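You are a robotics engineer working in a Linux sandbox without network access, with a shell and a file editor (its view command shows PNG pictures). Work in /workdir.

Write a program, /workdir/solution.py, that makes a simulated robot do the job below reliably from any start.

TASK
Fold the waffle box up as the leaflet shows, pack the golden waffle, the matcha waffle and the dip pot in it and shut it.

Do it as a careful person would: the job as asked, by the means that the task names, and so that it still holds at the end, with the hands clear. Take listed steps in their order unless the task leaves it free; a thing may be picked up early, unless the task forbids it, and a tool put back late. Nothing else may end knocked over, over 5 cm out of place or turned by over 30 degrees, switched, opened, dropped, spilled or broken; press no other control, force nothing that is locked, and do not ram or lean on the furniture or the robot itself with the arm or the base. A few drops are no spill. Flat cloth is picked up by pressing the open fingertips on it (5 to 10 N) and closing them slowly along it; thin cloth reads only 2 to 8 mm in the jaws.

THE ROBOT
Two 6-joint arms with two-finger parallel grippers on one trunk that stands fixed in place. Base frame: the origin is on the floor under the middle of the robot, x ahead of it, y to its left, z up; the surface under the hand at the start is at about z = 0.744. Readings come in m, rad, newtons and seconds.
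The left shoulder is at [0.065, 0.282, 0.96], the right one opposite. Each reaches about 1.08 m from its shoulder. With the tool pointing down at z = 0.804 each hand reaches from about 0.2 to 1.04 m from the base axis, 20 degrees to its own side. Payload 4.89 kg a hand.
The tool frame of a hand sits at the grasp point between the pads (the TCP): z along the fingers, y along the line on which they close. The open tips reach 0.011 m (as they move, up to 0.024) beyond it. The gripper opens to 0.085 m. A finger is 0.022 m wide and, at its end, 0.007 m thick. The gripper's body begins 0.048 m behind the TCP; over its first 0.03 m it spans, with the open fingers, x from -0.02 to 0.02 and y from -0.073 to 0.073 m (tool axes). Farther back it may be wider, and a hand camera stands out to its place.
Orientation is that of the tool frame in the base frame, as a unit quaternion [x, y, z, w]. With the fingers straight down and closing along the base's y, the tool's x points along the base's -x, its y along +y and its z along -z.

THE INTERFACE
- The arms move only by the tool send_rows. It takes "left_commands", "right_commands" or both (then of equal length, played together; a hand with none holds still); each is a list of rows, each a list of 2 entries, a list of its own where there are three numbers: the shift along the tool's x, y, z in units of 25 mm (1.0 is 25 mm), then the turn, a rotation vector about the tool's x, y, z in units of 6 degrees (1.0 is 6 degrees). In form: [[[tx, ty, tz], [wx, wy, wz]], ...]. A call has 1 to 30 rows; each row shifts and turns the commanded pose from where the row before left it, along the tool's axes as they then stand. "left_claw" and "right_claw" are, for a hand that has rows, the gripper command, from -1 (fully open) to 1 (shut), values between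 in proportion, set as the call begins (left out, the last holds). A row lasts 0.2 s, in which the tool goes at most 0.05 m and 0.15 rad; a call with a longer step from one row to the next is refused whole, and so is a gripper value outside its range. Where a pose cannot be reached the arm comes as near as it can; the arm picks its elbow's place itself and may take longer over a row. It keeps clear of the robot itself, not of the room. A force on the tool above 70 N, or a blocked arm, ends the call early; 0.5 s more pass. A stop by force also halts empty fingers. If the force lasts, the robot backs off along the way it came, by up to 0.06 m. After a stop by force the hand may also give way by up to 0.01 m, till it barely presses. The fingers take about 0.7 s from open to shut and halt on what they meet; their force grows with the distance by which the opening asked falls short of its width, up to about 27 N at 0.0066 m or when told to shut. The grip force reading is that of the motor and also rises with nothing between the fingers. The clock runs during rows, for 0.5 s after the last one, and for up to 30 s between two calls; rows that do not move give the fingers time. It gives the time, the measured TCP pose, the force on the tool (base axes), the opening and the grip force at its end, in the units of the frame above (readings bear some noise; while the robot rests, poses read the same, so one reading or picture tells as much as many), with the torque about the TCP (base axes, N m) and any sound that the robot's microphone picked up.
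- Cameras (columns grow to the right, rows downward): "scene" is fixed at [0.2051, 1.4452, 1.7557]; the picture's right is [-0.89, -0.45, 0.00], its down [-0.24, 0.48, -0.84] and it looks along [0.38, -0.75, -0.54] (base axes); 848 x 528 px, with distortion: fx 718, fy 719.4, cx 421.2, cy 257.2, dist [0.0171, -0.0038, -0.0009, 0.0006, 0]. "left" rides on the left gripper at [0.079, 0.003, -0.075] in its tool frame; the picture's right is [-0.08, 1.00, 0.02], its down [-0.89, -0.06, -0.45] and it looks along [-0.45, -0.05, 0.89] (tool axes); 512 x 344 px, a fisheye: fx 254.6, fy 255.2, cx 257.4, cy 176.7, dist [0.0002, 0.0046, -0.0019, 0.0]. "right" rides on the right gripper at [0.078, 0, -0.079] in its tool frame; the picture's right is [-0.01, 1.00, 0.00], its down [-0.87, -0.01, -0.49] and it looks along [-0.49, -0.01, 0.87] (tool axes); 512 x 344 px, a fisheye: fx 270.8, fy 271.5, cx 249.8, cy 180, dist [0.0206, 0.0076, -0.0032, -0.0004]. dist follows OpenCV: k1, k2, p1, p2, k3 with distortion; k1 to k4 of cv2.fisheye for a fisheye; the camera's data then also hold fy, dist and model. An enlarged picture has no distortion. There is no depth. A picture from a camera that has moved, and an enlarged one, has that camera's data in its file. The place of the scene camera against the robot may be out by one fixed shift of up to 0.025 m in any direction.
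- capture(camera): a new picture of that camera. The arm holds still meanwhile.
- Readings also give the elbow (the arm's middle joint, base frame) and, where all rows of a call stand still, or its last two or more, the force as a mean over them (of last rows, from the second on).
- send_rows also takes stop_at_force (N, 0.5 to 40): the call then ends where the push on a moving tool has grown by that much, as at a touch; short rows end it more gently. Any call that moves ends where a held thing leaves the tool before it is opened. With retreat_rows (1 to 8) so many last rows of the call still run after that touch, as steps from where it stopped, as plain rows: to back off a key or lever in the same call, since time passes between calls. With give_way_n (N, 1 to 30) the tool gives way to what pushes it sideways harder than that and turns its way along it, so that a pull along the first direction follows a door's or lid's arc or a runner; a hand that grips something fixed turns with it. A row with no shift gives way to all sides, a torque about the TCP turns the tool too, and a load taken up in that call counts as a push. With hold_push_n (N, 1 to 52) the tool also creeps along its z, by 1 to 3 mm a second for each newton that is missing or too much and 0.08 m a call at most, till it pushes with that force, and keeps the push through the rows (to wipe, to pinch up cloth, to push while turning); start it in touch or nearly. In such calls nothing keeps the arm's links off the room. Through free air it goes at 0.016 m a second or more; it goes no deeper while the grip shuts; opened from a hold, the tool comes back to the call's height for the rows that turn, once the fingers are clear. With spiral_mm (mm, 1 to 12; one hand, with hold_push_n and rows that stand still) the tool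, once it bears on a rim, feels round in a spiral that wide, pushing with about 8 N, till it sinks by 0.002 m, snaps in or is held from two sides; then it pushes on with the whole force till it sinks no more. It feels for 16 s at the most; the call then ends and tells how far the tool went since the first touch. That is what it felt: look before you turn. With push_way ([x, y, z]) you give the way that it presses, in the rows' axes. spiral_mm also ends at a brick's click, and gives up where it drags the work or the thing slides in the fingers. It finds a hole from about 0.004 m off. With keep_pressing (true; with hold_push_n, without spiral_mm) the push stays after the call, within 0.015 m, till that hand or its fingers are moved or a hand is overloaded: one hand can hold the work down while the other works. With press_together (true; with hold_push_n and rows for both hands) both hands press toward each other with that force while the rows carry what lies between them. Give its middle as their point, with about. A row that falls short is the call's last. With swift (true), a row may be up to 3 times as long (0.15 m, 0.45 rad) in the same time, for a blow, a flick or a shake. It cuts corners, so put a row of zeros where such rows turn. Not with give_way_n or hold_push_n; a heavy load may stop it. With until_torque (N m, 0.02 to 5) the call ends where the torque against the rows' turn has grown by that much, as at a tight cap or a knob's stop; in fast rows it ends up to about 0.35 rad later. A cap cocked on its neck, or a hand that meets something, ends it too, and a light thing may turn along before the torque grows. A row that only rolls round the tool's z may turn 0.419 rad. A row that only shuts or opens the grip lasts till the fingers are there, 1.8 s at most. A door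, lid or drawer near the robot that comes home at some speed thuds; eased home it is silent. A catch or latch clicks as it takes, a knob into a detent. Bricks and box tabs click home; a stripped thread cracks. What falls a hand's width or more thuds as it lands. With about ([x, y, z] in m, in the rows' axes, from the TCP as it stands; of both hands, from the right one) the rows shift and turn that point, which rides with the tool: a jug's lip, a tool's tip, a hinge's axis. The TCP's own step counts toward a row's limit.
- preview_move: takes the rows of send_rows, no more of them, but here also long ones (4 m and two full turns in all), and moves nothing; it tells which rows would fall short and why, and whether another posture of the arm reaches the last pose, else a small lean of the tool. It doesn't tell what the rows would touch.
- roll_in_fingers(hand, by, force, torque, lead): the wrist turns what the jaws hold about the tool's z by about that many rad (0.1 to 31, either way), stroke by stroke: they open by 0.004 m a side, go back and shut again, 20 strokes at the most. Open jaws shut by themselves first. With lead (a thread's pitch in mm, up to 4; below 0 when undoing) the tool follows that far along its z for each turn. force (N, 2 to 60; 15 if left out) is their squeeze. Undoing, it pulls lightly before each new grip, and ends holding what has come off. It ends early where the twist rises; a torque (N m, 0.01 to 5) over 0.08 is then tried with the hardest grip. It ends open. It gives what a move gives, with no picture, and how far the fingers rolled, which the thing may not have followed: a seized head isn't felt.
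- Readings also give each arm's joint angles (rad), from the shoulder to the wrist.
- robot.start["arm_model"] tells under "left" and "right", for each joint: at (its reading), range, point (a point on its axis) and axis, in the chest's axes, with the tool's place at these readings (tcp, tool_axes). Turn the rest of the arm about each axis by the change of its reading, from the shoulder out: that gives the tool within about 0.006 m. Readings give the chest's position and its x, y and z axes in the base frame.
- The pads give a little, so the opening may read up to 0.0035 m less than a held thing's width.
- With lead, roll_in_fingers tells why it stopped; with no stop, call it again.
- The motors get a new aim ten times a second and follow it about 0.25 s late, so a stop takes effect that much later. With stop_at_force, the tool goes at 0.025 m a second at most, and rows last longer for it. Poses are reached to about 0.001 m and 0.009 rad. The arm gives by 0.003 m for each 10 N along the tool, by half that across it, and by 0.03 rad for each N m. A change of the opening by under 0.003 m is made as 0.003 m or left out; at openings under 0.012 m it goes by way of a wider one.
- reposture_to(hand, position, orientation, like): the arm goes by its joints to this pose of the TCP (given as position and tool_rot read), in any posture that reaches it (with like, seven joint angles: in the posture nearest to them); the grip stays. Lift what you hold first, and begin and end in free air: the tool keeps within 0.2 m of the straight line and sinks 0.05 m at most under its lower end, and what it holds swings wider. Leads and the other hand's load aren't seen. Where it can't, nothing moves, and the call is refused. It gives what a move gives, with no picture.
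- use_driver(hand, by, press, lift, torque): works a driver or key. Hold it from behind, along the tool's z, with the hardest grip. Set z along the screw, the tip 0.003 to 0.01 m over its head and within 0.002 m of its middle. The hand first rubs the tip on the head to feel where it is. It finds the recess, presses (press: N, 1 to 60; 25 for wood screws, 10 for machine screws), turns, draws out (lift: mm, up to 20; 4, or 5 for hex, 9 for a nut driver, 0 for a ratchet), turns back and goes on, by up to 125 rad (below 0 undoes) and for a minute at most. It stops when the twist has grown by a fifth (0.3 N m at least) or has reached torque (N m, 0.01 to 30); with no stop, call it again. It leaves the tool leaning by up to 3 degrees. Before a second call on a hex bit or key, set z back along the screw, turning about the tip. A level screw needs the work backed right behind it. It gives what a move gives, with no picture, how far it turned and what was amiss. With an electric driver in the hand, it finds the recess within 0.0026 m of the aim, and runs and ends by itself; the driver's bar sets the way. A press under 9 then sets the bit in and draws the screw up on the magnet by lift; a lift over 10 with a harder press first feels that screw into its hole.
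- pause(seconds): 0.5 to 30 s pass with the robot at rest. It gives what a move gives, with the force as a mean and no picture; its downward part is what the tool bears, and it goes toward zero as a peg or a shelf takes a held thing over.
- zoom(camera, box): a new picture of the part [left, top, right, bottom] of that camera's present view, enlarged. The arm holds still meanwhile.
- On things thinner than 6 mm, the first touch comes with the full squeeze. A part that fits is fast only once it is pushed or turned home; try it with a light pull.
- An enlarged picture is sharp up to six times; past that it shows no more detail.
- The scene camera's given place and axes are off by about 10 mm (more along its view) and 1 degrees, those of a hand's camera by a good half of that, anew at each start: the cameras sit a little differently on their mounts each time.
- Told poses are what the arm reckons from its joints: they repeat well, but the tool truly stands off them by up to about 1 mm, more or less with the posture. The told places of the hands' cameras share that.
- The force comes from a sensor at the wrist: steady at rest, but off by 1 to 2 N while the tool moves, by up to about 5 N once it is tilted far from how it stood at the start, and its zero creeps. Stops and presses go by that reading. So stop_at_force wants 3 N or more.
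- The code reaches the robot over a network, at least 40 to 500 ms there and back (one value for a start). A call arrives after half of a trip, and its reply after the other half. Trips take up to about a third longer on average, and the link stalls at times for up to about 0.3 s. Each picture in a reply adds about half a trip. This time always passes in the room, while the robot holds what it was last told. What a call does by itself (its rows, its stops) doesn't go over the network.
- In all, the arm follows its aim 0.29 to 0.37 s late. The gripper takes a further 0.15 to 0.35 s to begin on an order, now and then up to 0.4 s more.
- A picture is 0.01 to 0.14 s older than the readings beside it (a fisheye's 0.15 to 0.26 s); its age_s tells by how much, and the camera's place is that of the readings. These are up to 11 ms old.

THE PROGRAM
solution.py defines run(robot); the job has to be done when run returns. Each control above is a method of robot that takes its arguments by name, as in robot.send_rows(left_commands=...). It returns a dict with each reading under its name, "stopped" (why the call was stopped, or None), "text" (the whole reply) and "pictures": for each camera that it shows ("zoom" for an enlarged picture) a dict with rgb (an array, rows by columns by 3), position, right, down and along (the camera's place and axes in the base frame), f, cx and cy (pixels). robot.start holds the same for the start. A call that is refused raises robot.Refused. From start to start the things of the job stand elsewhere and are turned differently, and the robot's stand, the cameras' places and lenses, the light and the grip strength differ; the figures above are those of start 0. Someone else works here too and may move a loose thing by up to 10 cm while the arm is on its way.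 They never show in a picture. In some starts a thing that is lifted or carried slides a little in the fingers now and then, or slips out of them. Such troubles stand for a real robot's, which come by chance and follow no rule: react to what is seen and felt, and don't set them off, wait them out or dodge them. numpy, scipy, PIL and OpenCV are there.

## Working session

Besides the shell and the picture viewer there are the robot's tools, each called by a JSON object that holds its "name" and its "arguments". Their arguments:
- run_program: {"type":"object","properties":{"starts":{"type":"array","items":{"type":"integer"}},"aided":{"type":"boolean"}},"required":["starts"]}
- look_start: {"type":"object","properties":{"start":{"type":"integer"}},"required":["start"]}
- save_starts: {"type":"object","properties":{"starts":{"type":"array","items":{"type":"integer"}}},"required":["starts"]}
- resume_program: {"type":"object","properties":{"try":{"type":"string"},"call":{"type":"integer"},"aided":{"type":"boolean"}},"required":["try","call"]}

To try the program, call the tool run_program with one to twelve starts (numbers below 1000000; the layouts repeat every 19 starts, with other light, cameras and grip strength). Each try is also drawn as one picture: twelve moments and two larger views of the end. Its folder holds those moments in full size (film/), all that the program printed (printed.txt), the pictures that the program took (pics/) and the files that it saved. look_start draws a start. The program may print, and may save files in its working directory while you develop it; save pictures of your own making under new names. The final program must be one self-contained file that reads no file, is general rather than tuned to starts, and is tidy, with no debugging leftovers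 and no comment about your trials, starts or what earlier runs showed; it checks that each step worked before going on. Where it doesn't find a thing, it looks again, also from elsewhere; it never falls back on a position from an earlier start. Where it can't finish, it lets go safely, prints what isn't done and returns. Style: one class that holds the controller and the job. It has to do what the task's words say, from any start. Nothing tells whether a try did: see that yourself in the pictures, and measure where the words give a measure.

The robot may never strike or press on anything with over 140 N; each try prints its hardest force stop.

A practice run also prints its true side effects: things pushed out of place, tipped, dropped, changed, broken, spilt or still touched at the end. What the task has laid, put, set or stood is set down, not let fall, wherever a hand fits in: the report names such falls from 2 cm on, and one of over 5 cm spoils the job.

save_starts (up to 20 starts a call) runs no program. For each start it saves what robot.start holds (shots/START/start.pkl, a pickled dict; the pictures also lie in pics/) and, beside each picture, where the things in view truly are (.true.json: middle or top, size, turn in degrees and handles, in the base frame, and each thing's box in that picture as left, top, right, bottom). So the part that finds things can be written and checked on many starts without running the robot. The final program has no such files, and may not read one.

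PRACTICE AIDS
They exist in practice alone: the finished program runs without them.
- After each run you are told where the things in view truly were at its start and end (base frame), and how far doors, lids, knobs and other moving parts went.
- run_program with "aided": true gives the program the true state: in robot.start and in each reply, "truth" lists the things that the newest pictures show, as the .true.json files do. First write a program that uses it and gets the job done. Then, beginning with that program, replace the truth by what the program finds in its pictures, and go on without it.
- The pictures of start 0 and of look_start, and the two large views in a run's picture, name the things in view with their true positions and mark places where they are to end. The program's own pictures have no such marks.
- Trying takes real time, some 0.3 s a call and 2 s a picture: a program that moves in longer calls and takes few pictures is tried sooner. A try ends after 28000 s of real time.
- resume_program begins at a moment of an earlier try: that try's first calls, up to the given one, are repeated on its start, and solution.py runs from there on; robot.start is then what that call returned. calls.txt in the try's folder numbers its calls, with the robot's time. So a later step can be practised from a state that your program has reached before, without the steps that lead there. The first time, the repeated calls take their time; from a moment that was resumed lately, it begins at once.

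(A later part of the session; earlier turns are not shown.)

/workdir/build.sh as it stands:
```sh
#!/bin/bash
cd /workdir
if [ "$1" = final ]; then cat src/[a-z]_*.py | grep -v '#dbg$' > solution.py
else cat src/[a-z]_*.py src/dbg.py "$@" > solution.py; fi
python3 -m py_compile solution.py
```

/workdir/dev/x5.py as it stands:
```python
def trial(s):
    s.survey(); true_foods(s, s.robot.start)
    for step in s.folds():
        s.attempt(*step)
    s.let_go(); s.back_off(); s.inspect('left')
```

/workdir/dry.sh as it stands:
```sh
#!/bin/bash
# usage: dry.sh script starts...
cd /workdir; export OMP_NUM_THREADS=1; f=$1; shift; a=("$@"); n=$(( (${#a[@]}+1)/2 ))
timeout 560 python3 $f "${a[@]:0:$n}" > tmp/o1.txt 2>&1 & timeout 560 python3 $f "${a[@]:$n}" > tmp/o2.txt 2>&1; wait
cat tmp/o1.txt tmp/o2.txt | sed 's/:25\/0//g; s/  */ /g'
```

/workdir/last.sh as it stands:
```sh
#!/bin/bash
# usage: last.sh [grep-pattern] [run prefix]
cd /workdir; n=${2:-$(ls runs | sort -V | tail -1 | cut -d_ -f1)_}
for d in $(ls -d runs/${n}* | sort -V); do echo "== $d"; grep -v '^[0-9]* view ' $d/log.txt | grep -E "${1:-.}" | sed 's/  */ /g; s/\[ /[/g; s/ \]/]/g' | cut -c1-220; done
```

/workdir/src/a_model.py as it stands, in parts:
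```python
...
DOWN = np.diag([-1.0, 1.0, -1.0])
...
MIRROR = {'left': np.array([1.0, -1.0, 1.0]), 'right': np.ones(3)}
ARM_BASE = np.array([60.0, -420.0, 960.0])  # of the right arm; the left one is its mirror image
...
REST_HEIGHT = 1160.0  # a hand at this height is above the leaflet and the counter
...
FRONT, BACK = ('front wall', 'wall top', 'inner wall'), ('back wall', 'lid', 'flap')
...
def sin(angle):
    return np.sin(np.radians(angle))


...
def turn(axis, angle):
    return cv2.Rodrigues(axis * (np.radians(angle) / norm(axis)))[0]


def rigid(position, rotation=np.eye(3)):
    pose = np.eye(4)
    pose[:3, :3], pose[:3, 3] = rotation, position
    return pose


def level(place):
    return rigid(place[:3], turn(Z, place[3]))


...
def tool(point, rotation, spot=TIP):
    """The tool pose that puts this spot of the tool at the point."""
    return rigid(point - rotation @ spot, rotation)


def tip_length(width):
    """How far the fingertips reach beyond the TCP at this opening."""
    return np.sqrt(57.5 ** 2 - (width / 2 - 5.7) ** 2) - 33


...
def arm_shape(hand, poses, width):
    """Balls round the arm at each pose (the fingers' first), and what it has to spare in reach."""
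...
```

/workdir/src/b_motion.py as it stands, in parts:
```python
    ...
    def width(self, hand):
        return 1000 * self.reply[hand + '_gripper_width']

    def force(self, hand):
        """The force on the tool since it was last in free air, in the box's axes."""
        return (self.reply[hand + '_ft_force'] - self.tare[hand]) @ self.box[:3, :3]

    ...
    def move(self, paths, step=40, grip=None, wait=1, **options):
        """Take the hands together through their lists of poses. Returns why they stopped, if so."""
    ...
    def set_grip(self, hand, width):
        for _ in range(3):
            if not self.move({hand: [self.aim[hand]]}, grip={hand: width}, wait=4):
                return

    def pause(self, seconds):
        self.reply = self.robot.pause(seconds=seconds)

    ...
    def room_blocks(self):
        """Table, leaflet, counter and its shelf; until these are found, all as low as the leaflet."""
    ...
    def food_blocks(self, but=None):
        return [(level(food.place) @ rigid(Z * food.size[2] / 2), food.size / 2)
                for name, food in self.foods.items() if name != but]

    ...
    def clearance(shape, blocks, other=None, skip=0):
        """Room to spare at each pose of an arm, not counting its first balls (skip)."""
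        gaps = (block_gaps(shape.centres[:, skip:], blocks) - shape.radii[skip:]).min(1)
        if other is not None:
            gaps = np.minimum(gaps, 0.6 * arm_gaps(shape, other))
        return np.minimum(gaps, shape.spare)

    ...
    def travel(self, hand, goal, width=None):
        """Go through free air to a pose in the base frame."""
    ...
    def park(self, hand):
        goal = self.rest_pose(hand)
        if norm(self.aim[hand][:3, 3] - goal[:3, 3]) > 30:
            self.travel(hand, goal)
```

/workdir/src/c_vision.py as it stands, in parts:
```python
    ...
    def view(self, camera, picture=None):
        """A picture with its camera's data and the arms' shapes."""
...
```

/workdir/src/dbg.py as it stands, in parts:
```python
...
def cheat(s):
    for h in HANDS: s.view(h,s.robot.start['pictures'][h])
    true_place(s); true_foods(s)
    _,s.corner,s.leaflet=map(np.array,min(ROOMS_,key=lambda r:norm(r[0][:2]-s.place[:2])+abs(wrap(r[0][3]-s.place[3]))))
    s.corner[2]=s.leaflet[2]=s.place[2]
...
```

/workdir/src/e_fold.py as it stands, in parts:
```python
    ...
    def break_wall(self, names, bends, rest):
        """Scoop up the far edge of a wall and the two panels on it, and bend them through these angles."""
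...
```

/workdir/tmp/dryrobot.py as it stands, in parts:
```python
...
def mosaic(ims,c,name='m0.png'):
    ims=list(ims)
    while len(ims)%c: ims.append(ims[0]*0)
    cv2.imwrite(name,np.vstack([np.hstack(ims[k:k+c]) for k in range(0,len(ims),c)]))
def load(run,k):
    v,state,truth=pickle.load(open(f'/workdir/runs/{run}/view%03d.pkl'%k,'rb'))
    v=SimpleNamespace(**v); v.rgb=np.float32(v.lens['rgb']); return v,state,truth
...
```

{"name": "resume_program", "arguments": {"try": "052_start2", "call": 241, "aided": true}}

```text
start 2: the program ran to its end; ended at 1288 s after 188 calls; force stops 0; side effects: none; picture: runs/055_start2/film.png
truly, at the start (base frame, m): waffle box middle [0.812, 0.155, 0.75], turned 7.0 degrees; golden waffle middle [1.043, 0.084, 0.758], turned -103.0 degrees; waffle box inside top [0.812, 0.157, 0.751], turned 7.0 degrees; matcha waffle middle [0.925, -0.134, 0.758], turned -170.0 degrees; dip pot middle [1.045, -0.147, 0.76], turned 116.0 degrees; waffle box left back ear middle [0.683, 0.243, 0.75], turned to 0.0 degrees (shut 90.0, open 0.0); waffle box left lid wing middle [0.681, 0.346, 0.75], turned to 0.0 degrees (shut 90.0, open 0.0); waffle box left side middle [0.695, 0.141, 0.75], turned to -0.0 degrees (shut 90.0, open 0.0); waffle box back wall middle [0.8, 0.258, 0.75], turned to -0.0 degrees (shut 90.0, open 0.0); waffle box lid middle [0.788, 0.355, 0.75], turned to 0.0 degrees (shut 90.0, open 0.0); waffle box lid flap middle [0.777, 0.448, 0.75], turned to 0.0 degrees (shut 90.0, open 0.0); waffle box left front ear middle [0.707, 0.039, 0.75], turned to -0.0 degrees (shut 90.0, open 0.0); waffle box right lid wing middle [0.894, 0.371, 0.75], turned to 0.0 degrees (shut 90.0, open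 0.0); waffle box right back ear middle [0.917, 0.271, 0.75], turned to 0.0 degrees (shut 90.0, open 0.0); waffle box front wall middle [0.824, 0.053, 0.75], turned to -0.0 degrees (shut 90.0, open 0.0); waffle box right side middle [0.929, 0.169, 0.75], turned to -0.0 degrees (shut 90.0, open 0.0)
truly, at the end (base frame, m): waffle box middle [0.731, 0.194, 0.75], turned 33.0 degrees; golden waffle middle [1.043, 0.084, 0.758], turned -103.0 degrees; waffle box inside top [0.73, 0.196, 0.751], turned 33.0 degrees; matcha waffle middle [0.925, -0.134, 0.758], turned -170.0 degrees; dip pot middle [1.045, -0.147, 0.76], turned 116.0 degrees; waffle box right lid wing middle [0.71, 0.385, 0.836], turned to 96.3 degrees (shut 90.0, open 0.0); waffle box right back ear middle [0.742, 0.292, 0.777], turned to 84.1 degrees (shut 90.0, open 0.0); waffle box lid flap middle [0.603, 0.395, 0.881], turned to 57.2 degrees (shut 90.0, open 0.0); waffle box lid middle [0.633, 0.347, 0.818], turned to 5.2 degrees (shut 90.0, open 0.0); waffle box right side middle [0.808, 0.244, 0.777], turned to 89.3 degrees (shut 90.0, open 0.0); waffle box back wall middle [0.677, 0.278, 0.763], turned to 30.1 degrees (shut 90.0, open 0.0); waffle box left lid wing middle [0.566, 0.293, 0.836], turned to 94.6 degrees (shut 90.0, open 0.0); waffle box wall top middle [0.77, 0.132, 0.804], turned to 80.2 degrees (shut 90.0, open 0.0); waffle box left back ear middle [0.636, 0.225, 0.777], turned to 83.1 degrees (shut 90.0, open 0.0); waffle box inner wall middle [0.768, 0.136, 0.778], turned to 99.0 degrees (shut 90.0, open 0.0); waffle box front wall middle [0.772, 0.13, 0.777], turned to 89.5 degrees (shut 90.0, open 0.0)
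truly, parts that move: waffle box left back ear turns from 90 (shut) to 0 (open) degrees: 0 at the start, 0 to 90 on the way, 83.1 at the end; waffle box left lid wing turns from 90 (shut) to 0 (open) degrees: 0 at the start, 0 to 163.3 on the way, 94.6 at the end; waffle box left side turns from 90 (shut) to 0 (open) degrees: -0 at the start, -0 to 90 on the way, 88.8 at the end; waffle box back wall turns from 90 (shut) to 0 (open) degrees: -0 at the start, -0 to 90.5 on the way, 30.1 at the end; waffle box lid turns from 90 (shut) to 0 (open) degrees: 0 at the start, -0.3 to 5.6 on the way, 5.2 at the end; waffle box lid flap turns from 90 (shut) to 0 (open) degrees: 0 at the start, 0 to 114.2 on the way, 57.2 at the end; waffle box left front ear turns from 90 (shut) to 0 (open) degrees: -0 at the start, -0 to 90.1 on the way, 89.6 at the end; waffle box right lid wing turns from 90 (shut) to 0 (open) degrees: 0 at the start, 0 to 161.7 on the way, 96.3 at the end
```

```bash
cd /workdir && ./last.sh | cut -c1-170
```

```text
== runs/055_start2
743 STEP roll_front ('front wall', 'wall top', 'inner wall')
743 team right room 20 cost 8 hold 0
745 press l at [-0.1 -0.3 9.4] err [4.9 -0.9 22.5] F [-1. 1.3 50.2] w0.0 FW=33.3 IW=9.7 LBE=83.7 LFE=87.2 LS=88.7 RBE=84.8 RFE=85.9 RS=88.2 WT=2.5 true-est [0.2 0.8 0.2] 
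757 sw r [-32.6 66.1] F [1.4 3.7] FW=90.5 IW=27.4 LFE=90.1 RFE=90.1 WT=49.2 H [-0.7 0.3 50.] [0.2 0.8 0.2] yaw -0.4 t0
761 sw r [-32.9 14.9] F [-5.9 2.5] IW=61.7 LS=90 RS=90 WT=96.7 H [-0.8 1.1 50.] [0.2 0.8 0.2] yaw -0.4 t0
764 sw r [-30.7 16.5] F [-8.6 -1.1] FW=88.9 IW=63.5 H [-1. 0.9 49.8] [1. 0.3 0.2] yaw -0.4 t0
766 sw r [-30.1 17.1] F [-18. 0.6] IW=64.4 WT=95.8 H [-1. 0.3 49.7] [1. 0.3 0.2] yaw -0.4 t0
767 sw r [-29.6 17.2] F [-20.2 0.6] IW=65.9 WT=94.7 H [-0.7 -0.6 49.6] [0.5 -0.6 0.2] yaw -0.4 t0
769 sw r [-29. 17.2] F [-22.3 0.6] IW=68 WT=93.2 H [-0.7 -1.6 49.5] [0.5 -0.6 0.2] yaw -0.4 t0
771 sw r [-26.2 18.4] F [-20.5 1.1] IW=76.4 WT=87.4 H [-0.5 -3. 48.3] [0.5 -0.6 0.2] yaw -0.4 t0
772 sw r [-24.8 18.6] F [-21.4 1.] IW=82.2 WT=83.5 H [-0.8 -3.2 49.] [-0. -1.4 0.2] yaw -0.4 t0
774 sw r [-23.3 18.7] F [-23.2 1.1] IW=88.1 WT=79.7 H [-0.4 -3.9 48.8] [-0. -1.4 0.2] yaw -0.4 t0
776 sw r [-21.8 18.7] F [-23.7 1.1] IW=93.6 WT=76.3 H [-0.4 -4.7 48.9] [0.9 -1.9 0.2] yaw -0.4 t0
778 sw r [-20.2 18.7] F [-23.2 1.3] IW=99 WT=73.1 H [-0.1 -5.2 48.7] [0.9 -1.9 0.2] yaw -0.4 t0
779 sw r [-18.1 18.9] F [-24. 0.8] IW=105.1 WT=70.1 H [-0.3 -5.8 48.6] [0.3 -2.8 0.2] yaw -0.4 t0
781 sw r [-16.1 18.8] F [-26.3 0.8] FW=89.8 IW=108.9 H [-0.2 -6.7 48.4] [0.3 -2.8 0.2] yaw -0.4 t0
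783 sw r [-15.1 18.8] F [-27.4 0.2] IW=110.2 H [-0.3 -8.1 47.7] [0.3 -2.8 0.2] yaw 0.6 t0
787 sw r [-15.7 12.3] F [-5. -0.8] IW=100.7 WT=79 H [-0.4 -6.9 48.5] [0.3 -2.8 0.2] yaw 0.6 t0
790 sw r [-15.4 12.3] F [-19.9 -0.2] H [-0.5 -7.6 48.7] [0.3 -2.8 0.2] yaw 0.6 t0
792 sw r [-14.9 12.3] F [-30.9 1.1] H [-0.6 -9. 48.2] [-0.2 -3.6 0.2] yaw 0.6 t0
794 sw r [-14.7 12.3] F [-30. 1.1] H [-0.7 -9.5 48.4] [-0.2 -3.6 0.2] yaw 0.6 t0
798 sw r [-14.8 12.3] F [-4.7 -0.8] WT=79.9 H [-0.6 -8.7 48.1] [-0.2 -3.6 0.2] yaw 0.6 t0
801 sw r [-14.7 12.3] F [-19.7 0.7] H [-0.7 -9.3 48.7] [-0.2 -3.6 0.2] yaw 0.6 t0
803 sw r [-13.9 12.] F [-32.5 0.1] H [-0.8 -11.1 48.4] [-0.2 -3.6 0.2] yaw 0.6 t0
805 sw r [-13.7 12.] F [-32.9 0.2] H [-0.7 -11.7 48.2] [-0.7 -4.5 0.2] yaw 0.6 t0
809 >> ['heard: click, click']
809 sw r [-13.9 11.9] F [-5.1 -0.5] IW=99.9 H [-0.6 -10.9 48.4] [-0.7 -4.5 0.2] yaw 0.6 t0
813 sw r [-31.6 90.] F [-0.6 0.9] IW=99 H [-0.7 -10.4 48.3] [-0.7 -4.5 0.2] yaw 0.6 t0
817 resync right [3.1 1.1 0.8] 0.007
818 fit_box share 0.74 n 204 [726.9 193. 748.3 31.7] true-est [0.6 0.8 0.2] yaw 0.3 t0 FW 87/90
818 CHECK front wall 
818 STEP break_wall ('back wall', 'lid', 'flap')
818 team left room 25 cost 0 hold 1
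825 resync right [-0.4 0.9 2.5] 0.006
836 resync left [-1.2 -0.3 -1.4] 0.013
857 press r at [5.1 7.5 7.6] err [4.3 -1.6 28.6] F [0.4 0.9 49.5] w0.0 true-est [-0.3 1.3 0.2] yaw 0.3 t0
864 resync left [-1.7 -0.2 -0.3] 0.008
865 fit_box share 0.81 n 188 [726.8 195.4 748.3 31.8] true-est [-1.4 -0.7 0.2] yaw 0.2 t0 
874 sw l [247. 7.8] F [-0.1 -0.1] H [0.4 1. 48.6] [-1.4 -0.7 0.2] yaw 0.2 t0
876 sw l [247.6 0.2] F [-0.1 4.7] H [0.7 1. 49.1] [-1.4 -0.7 0.2] yaw 0.2 t0
878 sw l [239.5 -0.4] F [6.6 3.4] H [0.3 0.8 49.2] [-1.4 -0.7 0.2] yaw 0.2 t0
879 sw l [239.1 -0.4] F [10.3 3.2] H [0.3 0.5 49.] [-1.4 -0.7 0.2] yaw 0.2 t0
882 sw l [212.4 30.7] F [1. 1.5] L=4.8 LF=16.6 H [-0.1 -0.2 49.9] [-1.4 -0.7 0.2] yaw 0.2 t0
889 sw l [-74.5 202.4] F [1.2 2.] BW=90.5 LBE=90 LS=88.9 LF=15.6 RBE=90 H [0.3 0.1 49.5] [-1.4 -0.7 0.2] yaw 0.2 t0
897 sw l [250.3 135.3] F [0. 0.7] BW=25.9 LBE=83.8 LF=11.8 RBE=84.9 H [0.3 0.1 49.5] [-1.4 -0.7 0.2] yaw 0.2 t0
901 fit_box share 0.81 n 187 [726.3 194.7 748.3 31.8] true-est [-0.6 -0.4 0.2] yaw 0.2 t0 BW 27/26 L 3/4
901 CHECK back wall L=4.1
901 STEP fold_up left wing
901 team right room 25 cost 8 hold 1
915 resync left [-0.1 -1.6 0.5] 0.006
944 press l at [18.5 202.7 10.6] err [2.6 -2. 17.7] F [1.8 -1. 50.7] w0.0 true-est [-1. 10.4 41.2] yaw 0.2 t30
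952 fit_box share 0.62 n 133 [726.7 192.1 748.3 31.7] true-est [0.1 12.8 41.2] yaw 0.3 t30 F 28/?
958 resync right [0.3 -1.2 -1.4] 0.006
964 sw r [50.9 7.4] F [0. 1.2] RBE=84.2 H [1.5 -0.8 50.3] [0.1 12.8 41.2] yaw 0.3 t30
965 sw r [50.4 -2.6] F [0.8 2.] H [1.6 -1. 50.5] [0.1 12.8 41.2] yaw 0.3 t30
967 sw r [50. -3.] F [1. 4.8] H [1.9 -0.8 50.3] [0.1 12.8 41.2] yaw 0.3 t30
969 sw r [45. -1.2] F [11. 4.6] H [2. -0.9 49.6] [0.1 12.8 41.2] yaw 0.3 t30
971 >> ['stopped in row 4 (right hand): the held thing left the tool; the commanded pose is now the measured one']
974 sw r [50.6 10.1] F [-0.5 0.4] BW=27 LBE=83.1 LLW=15.2 L=2.9 H [2.6 -0.9 5.2] [4.8 11. 41.2] yaw 0.3 t30
976 sw r [43.7 1.] F [0.1 0.5] H [2.5 -1.1 5.1] [4.8 11. 41.2] yaw 0.3 t30
980 sw r [-15.7 35.3] F [2.2 5.2] LLW=109.1 H [2.9 -0.7 4.7] [4. 11.6 41.2] yaw 0.3 t30
982 sw r [43.4 77.3] F [-0.2 0.2] LLW=55.8 H [2.2 -0.4 5.1] [4. 11.6 41.2] yaw 0.3 t30
987 resync right [0.7 0.5 2.2] 0.009
992 sw r [-30.3 14.2] F [2.5 2.2] LLW=160.9 H [2.4 -0.5 4.8] [4. 11.6 41.2] yaw 0.3 t30
993 sw r [-31.2 13.3] F [2. 2.7] LLW=162.7 H [2.3 -0.4 4.9] [4. 11.6 41.2] yaw 0.3 t30
995 pressed to 163.2
997 pressed to 163.4
1001 pressed to 163.4
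1004 sw r [25.8 84.3] F [0.4 0.] LLW=97.5 H [2. -0.4 5.1] [4. 11.6 41.2] yaw 0.3 t30
1008 fit_box share 0.51 n 138 [729.6 195. 748.3 31.7] true-est [-0. 10.6 41.2] yaw 0.3 t30 F 30/? LW 109/98
1014 fit_box share 0.52 n 353 [731.3 195.4 748.3 31.9] true-est [-1.6 11.2 41.2] yaw 0.1 t30 F 28/? LW 87/98
1014 CHECK left wing 
1014 STEP fold_up right wing
1014 team left room 25 cost 0 hold 1
1021 resync right [-2.7 1.4 2.7] 0.009
1030 resync left [9.3 0.4 19.4] 0.017
1041 resync right [1.1 0.6 1.1] 0.009
1055 press r at [-25.1 207.2 9.] err [4.9 -1.5 29.1] F [0.6 0.4 49.9] w0.0 BW=29.3 L=3.7 true-est [-1.4 13.4 45.2] yaw 0.1 t33
1061 fit_box share 0.73 n 168 [730.3 196.9 748.3 31.7] true-est [-1.4 11.6 45.2] yaw 0.3 t33 F 34/?
1068 fit_box share 0.74 n 308 [730.3 196.8 748.3 31.7] true-est [-1.4 11.6 45.2] yaw 0.3 t33 F 34/?
1079 TROUBLE the box has moved
1079 STEP fold_up right wing
1088 resync right [-2.4 1.3 2.5] 0.008
1096 fit_box share 0.72 n 156 [730.2 195.9 748.3 31.7] true-est [-0.6 -0.7 0.2] yaw 0.3 t0 BW 30/30 L 7/6 RW 2/0
1096 team left room 20 cost 0 hold 1
1123 press r at [-16.6 203. 9.4] err [4.5 -0.3 31.9] F [-1.6 -0.1 48.2] w0.0 LLW=94.8 true-est [-0.5 11. 45.2] yaw 1.3 t33
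1128 fit_box share 0.80 n 117 [731.3 195.5 748.3 32.6] true-est [-1. 11.9 45.2] yaw 0.4 t33 F 30/?
1139 sw l [51.1 7.8] F [-0.3 -0.3] H [-1.2 0. 48.3] [-1. 11.9 45.2] yaw 0.4 t33
1141 sw l [52.6 0.1] F [0.5 6.9] H [-1.2 -0.1 47.9] [-1. 11.9 45.2] yaw 0.4 t33
1143 sw l [43.4 -0.6] F [4.5 2.3] H [-1. -0.1 48.5] [-1. 11.9 45.2] yaw 0.4 t33
1145 sw l [43.1 -0.4] F [13. -0.2] H [-1.6 -0.1 48.8] [-1. 11.9 45.2] yaw 0.4 t33
1146 sw l [43. -0.4] F [14.4 -0.1] H [-2. -0.1 48.5] [-1. 11.9 45.2] yaw 0.4 t33
1149 sw l [51.1 7.2] F [-0.6 -0.2] RLW=17.3 H [-1.5 -0.2 48.4] [-1. 11.9 45.2] yaw 0.4 t33
1150 sw l [44.3 -0.2] F [1.2 1.9] H [-0.9 0. 48.] [-1. 11.9 45.2] yaw 0.4 t33
1154 sw l [-16. 31.6] F [1.8 4.1] RLW=118 H [-1.1 0.5 47.9] [-1. 11.9 45.2] yaw 0.4 t33
1156 sw l [43.9 74.4] F [0. 0.] RLW=60.7 H [-1.2 0. 48.1] [-1. 11.9 45.2] yaw 0.4 t33
1164 sw l [-31.5 13.8] F [1.9 2.7] RLW=161.5 H [-1.3 0.4 47.9] [-1. 11.9 45.2] yaw 0.4 t33
1166 pressed to 162.6
1168 pressed to 162.8
1173 pressed to 162.8
1175 sw l [24. 84.9] F [0.2 0.1] RLW=96.3 H [-1.1 0.2 48.2] [-1. 11.9 45.2] yaw 0.4 t33
1181 fit_box share 0.63 n 95 [731.5 195.6 748.3 32.6] true-est [-1.3 12. 45.2] yaw 0.4 t33 F 30/? RW 97/96
1181 CHECK right wing 
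1181 STEP fold_up flap
1181 team left room 21 cost 0 hold 1
1195 resync left [-0.8 -0.8 1.] 0.003
1203 resync right [1.3 -0.8 0.] 0.010
1217 press r at [7.9 174. 10.8] err [3. 0.6 31.3] F [-0.1 0.3 48.7] w0.0 RS=89.3 true-est [-1.3 12. 44.2] yaw 0.4 t33
1221 resync left [0.1 1.1 -1.5] 0.005
1223 fit_box share 0.69 n 144 [731.3 196. 748.3 32.5] true-est [-1.3 11.5 44.2] yaw 0.5 t33 F 35/?
1232 fit_box share 0.59 n 280 [731.3 196.1 748.3 32.6] true-est [-1.4 11.4 44.2] yaw 0.4 t33 F 35/?
1249 sw l [44.4 0.5] F [0.4 0.2] H [0.1 0.5 48.6] [-1.4 11.4 44.2] yaw 0.4 t33
1253 sw l [-14.8 33.4] F [1.4 3.5] LF=114.2 H [0.3 0.1 49.1] [-1.4 11.4 44.2] yaw 0.4 t33
1256 sw l [44.2 75.8] F [0.1 -0.3] LF=58.4 H [0. -0.1 49.2] [-1.4 11.4 44.2] yaw 0.4 t33
1260 fit_box share 0.59 n 140 [729.7 198.3 748.3 32.6] true-est [-1.2 8.7 44.2] yaw 0.4 t33 F 33/? F 61/58
1260 CHECK flap 
1264 resync left [0.8 0.1 1.6] 0.004
1278 resync right [-1.3 1.3 1.2] 0.006
1286 resync left [1.1 1.4 -1.9] 0.012
1287 fit_box share 0.59 n 92 [729.9 196.9 748.3 32.5] true-est [-0.7 -3. 0.2] yaw 0.5 t0 BW 28/30 L 10/5
```

```bash
cd /workdir && ./build.sh dev/x5.py && ./dry.sh tmp/t6.py 0 1 2 3 4 5 6 7 8 9 10 11 12 13 14 15 16 17 18 | cut -c1-420
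```

```text
0 30s sim 831 |ls L* |rs move by [-28.7 -51. 0. 39. ] from 24 slide L L* |rbe L* |lbe L* |rfe move by [ 24.6 -39.2 0. -24. ] from 7 slide L R:25/3* |lfe R* |break R* |roll_ R:22/0* |break move by [-21.8 -40.8 0. 24. ] from 20 slide L L* |lw L* |rw L* |f L:18/0*
1 26s sim 844 |rs L* |ls move by [-149.6 120.4 0. 12. ] from -40 slide L L* |lbe R:25/9* |rbe R* |lfe L* |rfe L* |break L* |roll_ L:22/0* |break R:22/4* |rw L:24/0* |lw R* |f R:20/0*
2 29s sim 816 |ls R* |rs move by [-81.7 18.5 0. 26. ] from 10 slide L L* |rbe L* |lbe L* |rfe L:25/3* |lfe R:24/0* |break R:25/4* |roll_ R:22/4* |break L* |lw R:21/4* |rw L* |f L:20/0*
3 24s sim 844 |ls L* |rs move by [-58.6 148.9 0. 16.5] from 24 slide L R* |rbe L:25/9* |lbe L* |rfe R:25/3* |lfe R* |break R* |roll_ R:22/0* |break L* |lw L* |rw L* |f L:18/0*
4 25s sim 825 |rs L* |ls move by [-76.3 91.3 0. -4.5] from 15 slide L L* |lbe R:21/4* |rbe R* |lfe L* |rfe L* |break L* |roll_ L:22/0* |break R:22/4* |rw L:24/0* |lw R* |f R:20/0*
5 28s sim 807 |ls L* |rs move by [-139.2 -30.4 0. -19.5] from 20 slide L L* |rbe L* |lbe L* |rfe R:25/9* |lfe R* |break R* |roll_ R:25/8* |break L* |lw L* |rw L* |f L:20/0*
6 18s sim 820 |ls L* |rs move by [-34.6 -69.6 0. -0.5] from -18 slide L R:25/4* |rbe L:25/9* |lbe L* |rfe R:25/3* |lfe R* |break R* |roll_ R:25/8* |break L* |lw L* |rw L* |f L:20/0*
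7 61s sim 866 |ls L:24/4* |rs L* |rbe L* |lbe L:25/1* |rfe L* |lfe move by [-56.4 -14.1 0. -13.5] from 6 slide L R:25/4* |break move by [-76.3 92.6 0. 0. ] from 2 slide L L* |roll_ R:25/8* |break L* |lw move by [ 145.1 -139.6 0. 24. ] from -40 slide L R:24/0* |rw L:18/0* |f L:20/0*
8 34s sim 874 |rs L* |ls move by [-47. -21.4 0. 23.5] from 3 slide L L* |lbe L:23/3* |rbe R* |lfe L:25/3* |rfe L* |break L* |roll_ L:22/0* |break move by [-1. 40. 0. 0.] from 6 slide L R* |rw R* |lw L:19/4* |f L:20/0*
9 58s sim 876 |ls R* |rs L* |rbe L* |lbe L* |rfe move by [23.1 36.6 0. 33. ] from 12 slide L L* |lfe move by [-20.3 -11.2 0. -24. ] from 15 slide L R:25/4* |break R:25/4* |roll_ R:25/8* |break L* |lw move by [ 59.1 -58.7 0. 24. ] from -1 slide L R:24/0* |rw L:18/0* |f L:20/0*
10 27s sim 868 |rs L* |ls move by [-55. 30.6 0. -5.5] from 20 slide L R* |lbe R* |rbe R* |lfe move by [-22.7 5. 0. 24. ] from 13 slide L L:25/3* |rfe L* |break L* |roll_ L:22/0* |break move by [ 8.7 39.1 0. 0. ] from 4 slide L R* |rw L:24/0* |lw R* |f R:20/0*
11 29s sim 811 |ls R* |rs L* |rbe move by [-90.6 -8.4 0. -1. ] from 21 slide L L* |lbe L* |rfe R:25/9* |lfe R* |break R:23/0* |roll_ R:22/0* |break L* |lw L:22/0* |rw L* |f L:20/0*
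12 25s sim 875 |rs L* |ls R* |lbe move by [-13.2 142.5 0. -12.5] from 21 slide L R* |rbe R* |lfe move by [-22.7 4.6 0. 24. ] from 13 slide L L:25/4* |rfe L* |break L* |roll_ L:22/0* |break R* |rw L:24/0* |lw R* |f R:20/0*
13 27s sim 820 |rs L* |ls move by [-51. 27.2 0. -12. ] from 14 slide L R* |lbe R:25/3* |rbe R* |lfe move by [-7.5 83. 0. 24. ] from -40 slide L L:25/9* |rfe L* |break L* |roll_ L:22/0* |break R* |rw R* |lw R* |f R:20/0*
14 49s sim 894 |ls R* |rs L* |rbe L* |lbe L* |rfe move by [ -14.5 -194.9 0. -22.5] from 15 slide L R:25/3* |lfe R* |break move by [ 0.2 120.8 0. 12. ] from -40 slide L R* |roll_ move by [-18.3 38.2 0. -12. ] from 11 slide L R:22/0* |break L* |lw move by [ 13.6 -119.2 0. 0. ] from 11 slide L R:24/0* |rw L* |f L:20/0*
15 23s sim 830 |rs L* |ls move by [-80.4 47.1 0. 35.5] from -23 slide L L* |lbe L:19/1* |rbe R:25/4* |lfe L* |rfe L* |break L* |roll_ L:22/0* |break R:25/8* |rw R:24/0* |lw L:19/4* |f R:20/0*
16 27s sim 807 |ls L* |rs move by [-50.7 72.4 0. 8. ] from 14 slide L L* |rbe L* |lbe L* |rfe R:25/9* |lfe R* |break R* |roll_ R:25/8* |break L* |lw L* |rw L* |f L:20/0*
17 34s sim 833 |ls L:12/0* (25 12 62) |rs move by [-115.1 -36. 0. -21. ] from 17 slide L L* |rbe L* |lbe L* |rfe L:14/0* (25 14 141) |lfe R:25/4* |break R:18/0* |roll_ R:25/8* |break L* |lw move by [ 31.1 -115.9 0. 0. ] from -5 slide L L:19/0* |rw L:18/0* |f L:20/0*
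18 76s sim 891 |ls L:2/4* (25 2 240) |rs move by [-220.6 44.7 0. -34.5] from -35 slide L L* |rbe L* |lbe move by [ 98.2 -72.8 0. 24. ] from -40 slide L L:19/0* |rfe L* |lfe move by [-98.2 72.8 0. -24. ] from -13 slide L R:25/10* |break L* |roll_ L:10/4* (25 10 142) |break L* |lw move by [ 91.3 -79.1 0. -12. ] from -40 slide L L:11/0* (14 13 64) |rw move by [-54. 59. 0. 24.] from -19 slide L L:18/0* |f L:14/0* (25 22 
```

```bash
cd /workdir && grep -l -i -E "dent|squash|crush|spoil" runs/*/printed.txt runs/*/log.txt 2>/dev/null | head; ./last.sh "grip|ask|food|waffle|pot" 044_ | head -60; ls dev; python3 tmp/t7.py
```

```text
== runs/044_start20
0 spot_blank (np.float32(0.5868516), array([834., 2., 744., 168.]))
== runs/044_start26
0 spot_blank (np.float32(0.56537265), array([698., 354., 744., 54.]))
135 golden waffle [105. 50. 19.] gap 42.20095357312255
193 matcha waffle [105. 50. 19.] gap 22.5263639789315
== runs/044_start37
0 spot_blank (np.float32(0.66013676), array([758., 430., 744., 78.]))
137 golden waffle [102. 48. 19.] gap 69.75326277041746
213 dip pot [50. 50. 23.] gap 77.533580085037
base.py
e1.py
e2.py
e3.py
r.py
r_close.py
vis.py
x1.py
x2.py
x3.py
x4.py
x5.py
x6.py
x7.py
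0 m r869/49 l10 c-8 ctr=8 @293,270
2 g r1105/50 l50 c8 reach=-71 @323,415 | d r1022/79 l30 c0 reach=11 @199,220
3 m r642/40 l50 c0 ctr=24 @145,205
4 g r650/14 l0 c-8 ctr=7 @116,269 | m r811/38 l30 c-8 ctr=-23 @272,163
5 m r998/75 l30 c-8 reach=-27 @379,179
8 m r708/73 l50 c0 ctr=23 @120,113
9 g r999/88 l10 c-8 reach=-48 @185,162
11 d r1015/20 l30 c0 reach=9 @408,192
13 g r725/77 l30 c0 ctr=34 @205,209
14 g r730/87 l30 c0 ctr=13 @118,152
15 g r920/7 l30 c8 ctr=0 @244,205
16 m r719/37 l30 c0 ctr=13 @124,172
17 m r1044/29 l50 c-8 reach=11 @341,246
18 m l1037/90 l0 c-8 reach=-86 @387,143
```

View /workdir/runs/055_start2/film.png

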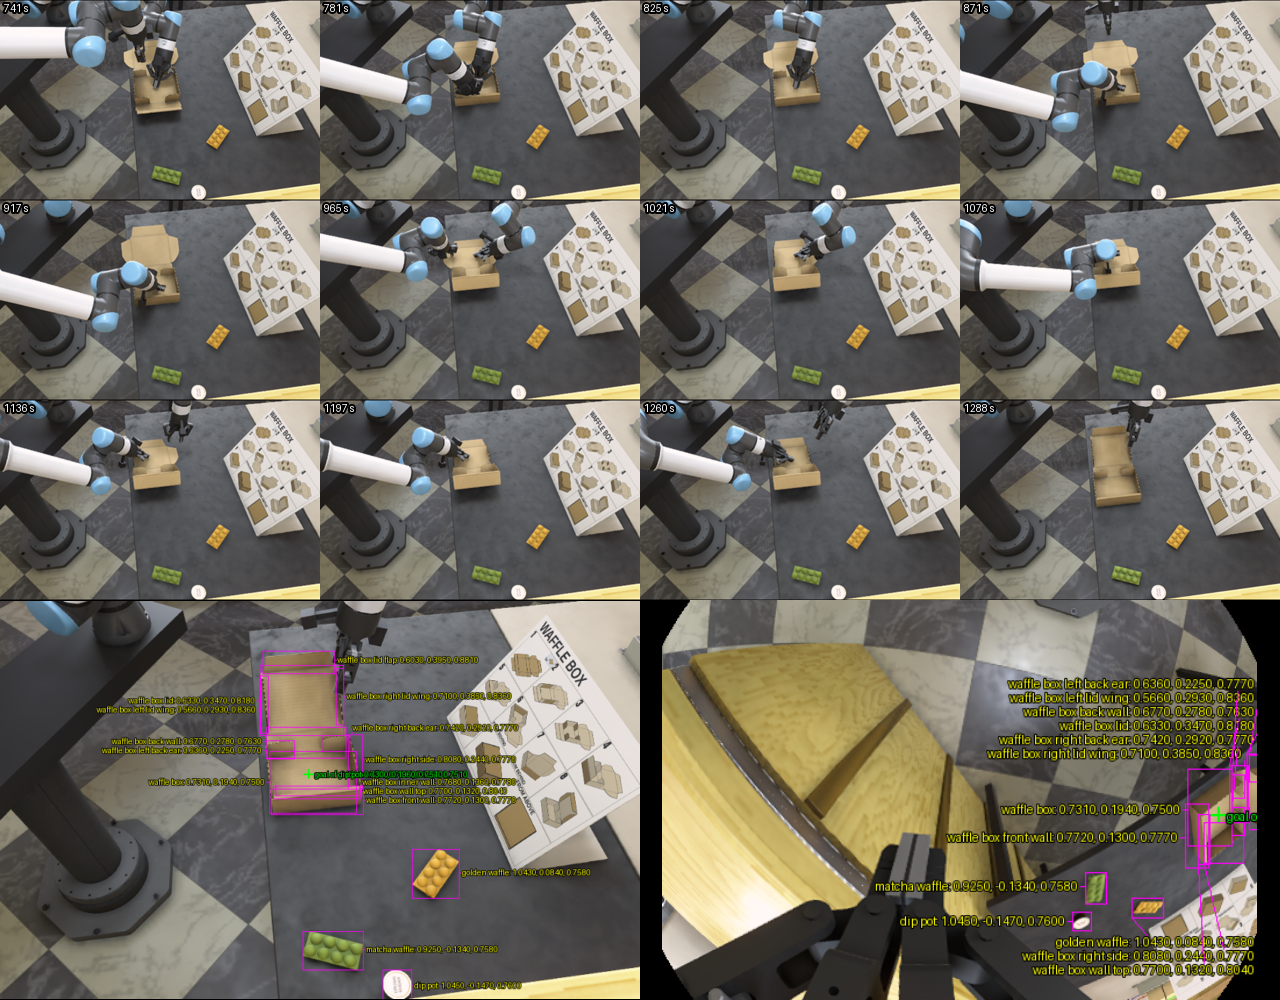

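```bash
cd /workdir && sed -n '/golden/,$p' runs/044_start26/log.txt | grep -v ' view ' | sed 's/  */ /g' | cut -c1-150 | head -40;  sed -n '/dip pot/,$p' runs/044_start37/log.txt | grep -v ' view '| sed 's/  */ /g' | cut -c1-150 | head -20; cat runs/044_start26/printed.txt | head -5; tail -25 runs/044_start26/solution.py
```

```text
135 golden waffle [105. 50. 19.] gap 42.20095357312255
173 | 3: 3.30 0.1 3.30 0.0 | 2: 2.50 0.1 2.50 0.1 | 1: 1.10 0.1 1.10 0.1 | 0: 0.30 0.1 0.30 0.0 | -1: -0.40 0.4 -0.40 0.6
175 lifted ([0.75, 0.769], 0) [-0.6 -0.5 -1.1] -0.40 1.0
193 matcha waffle [105. 50. 19.] gap 22.5263639789315
225 >> ['stopped in row 5 (left hand): the held thing left the tool; the commanded pose is now the measured one']
227 | 2: 2.50 0.1 2.50 0.0 | 0: 0.30 0.0 0.30 0.1 | -1: -0.40 0.8 -0.40 0.4 | -2: -1.50 0.0 -1.20 1.4
229 lifted ([0.751, 0.77], 0) [-0.1 0.1 -0.9] -1.20 1.3
213 dip pot [50. 50. 23.] gap 77.533580085037
246 | 2: 2.40 0.1 2.40 0.1 | 1: 1.30 0.0 1.30 0.0 | 0: 0.30 0.0 0.30 0.0 | -1: -0.70 0.1 -0.70 0.1
248 lifted ([0.742, 0.765], 0) [-0.5 0.3 -1. ] -0.70 0.1
        t=s.truth(n,r)
        if t: s.foods[n]=SimpleNamespace(place=vec(t['centre'][0]*1e3,t['centre'][1]*1e3,s.place[2],t['yaw']),size=np.array(t['size'])*1e3)
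def trial(s):
    s.survey(); true_foods(s,s.robot.start)
    s.note('trim',[(s.trim[h][:3,3],500*Rotation.from_matrix(s.trim[h][:3,:3]).as_rotvec()) for h in HANDS])
    rho=lambda h,p:norm((p[:3]-ARM_BASE*MIRROR[h])[:2])
    P=apply(level(s.corner),vec((0,50,0),(500,50,0),(0,550,0),(500,550,0),(250,300,0)))
    h=min(HANDS,key=lambda h:rho(h,P[-1])); s.park(OTHER[h]); s.look(h,P,420)
    for n,f in s.foods.items():
        h=min(HANDS,key=lambda h:rho(h,f.place)); s.park(OTHER[h]); own=[]
        P=apply(level(f.place),vec((1,1,0),(1,-1,0),(-1,-1,0),(-1,1,0),(0,0,0))*65)
        for k in range(2): own.append(s.look(h,P,230,own))
        if rho(h,f.place)>900 or s.robot.start.get('dry'): continue
        W=f.size[1]; L=level(f.place)
        C=[L@tool(Z*7,turn(Z,a)@DOWN,Z*tip_length(W)) for a in (range(0,360,30) if 'pot' in n else (0,180))]
        g=s.clearance(arm_shape(h,C,W+12),s.room_blocks()[1:]+s.food_blocks(n)); G=C[np.argmax(g)]
        s.note(n,f.size,'gap',g.max())
        if g.max()<15: continue
        s.travel(h,rigid(Z*60)@G,W+14); s.move({h:[G]},step=15)
        o=''
        for d in ((3,2,1,0,-1) if n==FOODS[0] else (2,0,-1,-2) if n==FOODS[1] else (2,1,0,-1)):
            s.set_grip(h,W+7); s.set_grip(h,W+d); o+=' | %g: %.2f %.1f'%(d,s.width(h)-W,s.reply[h+'_grasp_force']); s.pause(1); o+=' %.2f %.1f'%(s.width(h)-W,s.reply[h+'_grasp_force'])
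        s.note(o)
        s.move({h:[rigid(Z*18)@G]},step=15,wait=5); s.view(h); t=s.truth(n); s.note('lifted',t and (t['foot_top_z'],t['tilt']),s.force(h),'%.2f %.1f'%(s.width(h)-W,s.reply[h+'_grasp_force']))
        s.move({h:[G]},step=15); s.set_grip(h,W+12); s.move({h:[rigid(Z*60)@G]})
```

```bash
cd /workdir && ls runs/044_start26/ runs/044_start37 | tr '\n' ' '; cat > tmp/p1.py <<'EOF'
exec(open('/workdir/tmp/dryrobot.py').read())
ims=[]
for r,ks in (('044_start26',(18,19,20,23)),('044_start37',(18,22,23,24))):
    for k in ks:
        v,st,tr=load(r,k); ims.append(np.uint8(v.rgb)[:,:,::-1])
mosaic(ims,3)
EOF
python3 tmp/p1.py
```

```text
runs/044_start26/: calls.txt film film.png log.txt pics printed.txt solution.py view001.pkl view002.pkl view003.pkl view004.pkl view005.pkl view006.pkl view007.pkl view008.pkl view009.pkl view010.pkl view011.pkl view012.pkl view013.pkl view014.pkl view015.pkl view016.pkl view017.pkl view018.pkl view019.pkl view020.pkl view021.pkl view022.pkl view023.pkl view024.pkl view025.pkl  runs/044_start37: calls.txt film film.png log.txt pics printed.txt solution.py view001.pkl view002.pkl view003.pkl view004.pkl view005.pkl view006.pkl view007.pkl view008.pkl view009.pkl view010.pkl view011.pkl view012.pkl view013.pkl view014.pkl view015.pkl view016.pkl view017.pkl view018.pkl view019.pkl view020.pkl view021.pkl view022.pkl view023.pkl view024.pkl view025.pkl 
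```

View /workdir/tmp/m0.png

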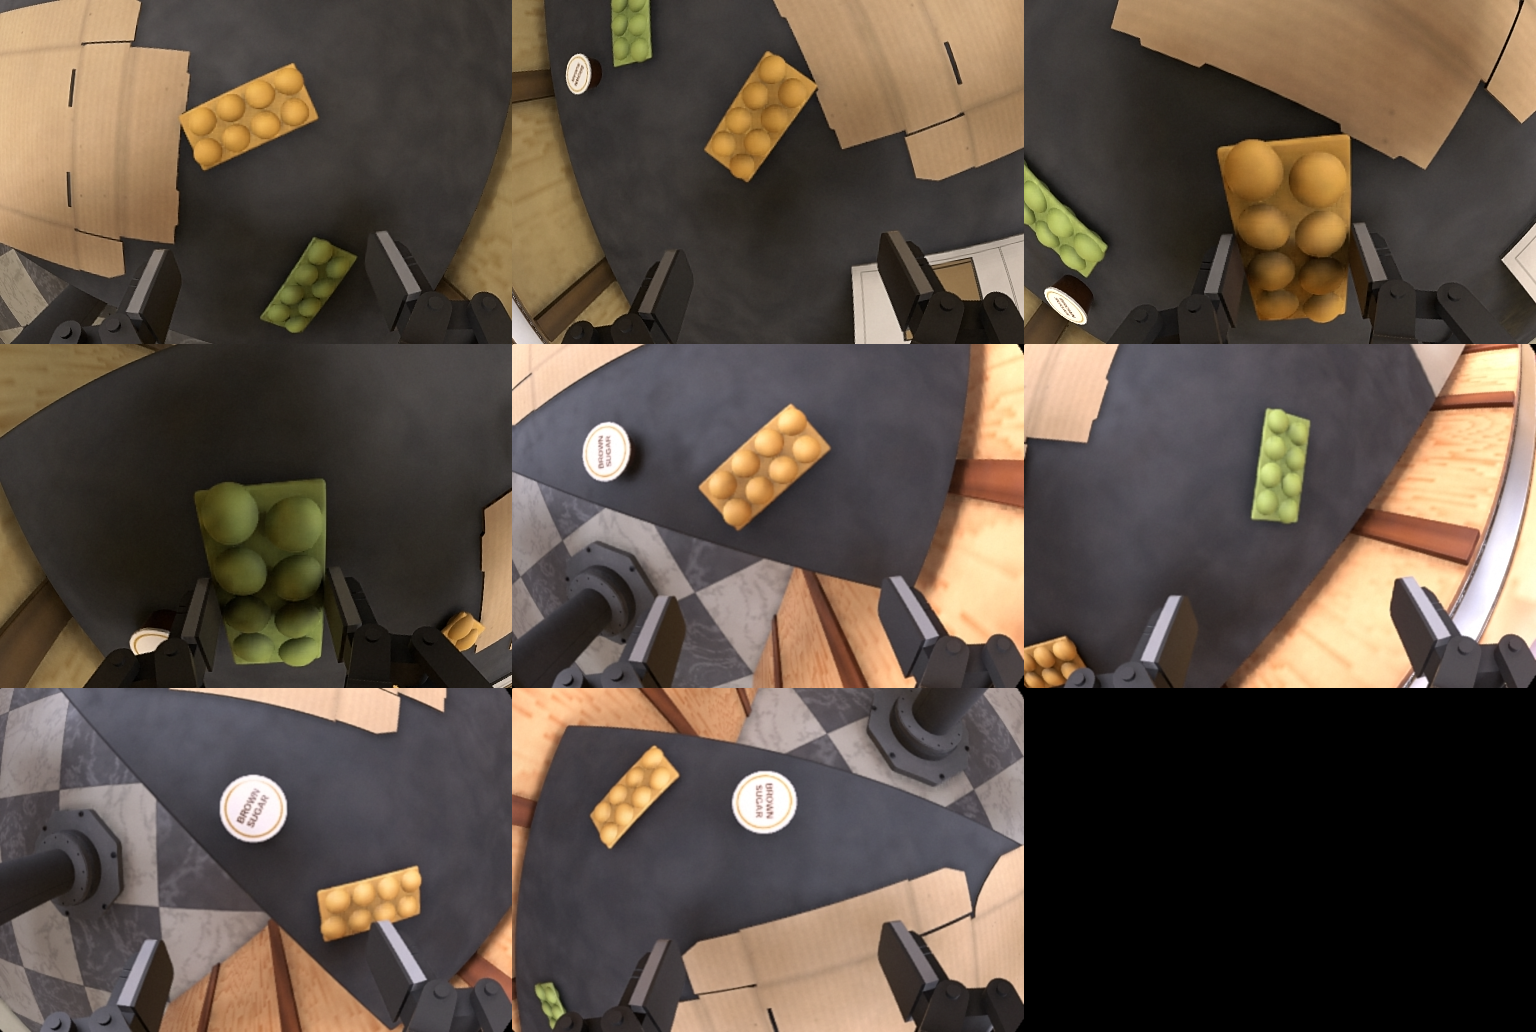

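```bash
cd /workdir
cat > dev/x8.py <<'EOF'
def trial(s):
    cheat(s)
    s.move({hand: [rigid(Z * max(0, REST_HEIGHT - aim[2, 3])) @ aim] for hand, aim in s.aim.items()})
    rho=lambda h,p:norm((p[:3]-ARM_BASE*MIRROR[h])[:2])
    ends={169:(3,4,4),-2:(5,7,8),149:(11,30,30)}[round(s.place[3])]
    for (n,f),e in zip(s.foods.items(),ends):
        h='right'; s.park('left')
        W=f.size[1]; L=level(f.place)
        C=[L@tool(Z*(4+11*sin(l)),turn(Z,a)@turn(Y,l)@turn(Z,fl)@DOWN,Z*tip_length(W)) for l in (0,15,30) for fl in (0,180) for a in (range(0,360,30) if 'pot' in n else (0,180))]
        g=np.minimum(25,s.clearance(arm_shape(h,C,W+12),s.room_blocks()[1:]+s.food_blocks(n))); G=C[np.argmax(g)]
        s.note(n,f.size,'gap',g.max(),'lean',np.degrees(np.arccos(-G[2,2])))
        if g.max()<10: continue
        s.travel(h,rigid(Z*60)@G,W+20); s.view(h); s.move({h:[G]},step=15)
        o=''
        for d in [d for d in range(-e,5,3)[::-1] if d>-13 or d==-e]:
            s.set_grip(h,W+d); o+=' | %g: %.1f %.1f'%(d,s.width(h)-W,s.reply[h+'_grasp_force']); s.pause(1); o+=' %.1f %.1f'%(s.width(h)-W,s.reply[h+'_grasp_force'])
        s.note(o)
        s.move({h:[rigid(Z*18)@G]},step=15,wait=5); s.view(h); t=s.truth(n); s.note('lifted',t and (t['foot_top_z'],t['tilt']),s.force(h),'%.2f %.1f'%(s.width(h)-W,s.reply[h+'_grasp_force']))
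        s.pause(10); s.move({h:[G]},step=15); s.set_grip(h,W+12); s.move({h:[rigid(Z*60)@G]}); s.view(h); s.note(s.truth(n))
EOF
./build.sh dev/x8.py
```

```text
(no output)
```

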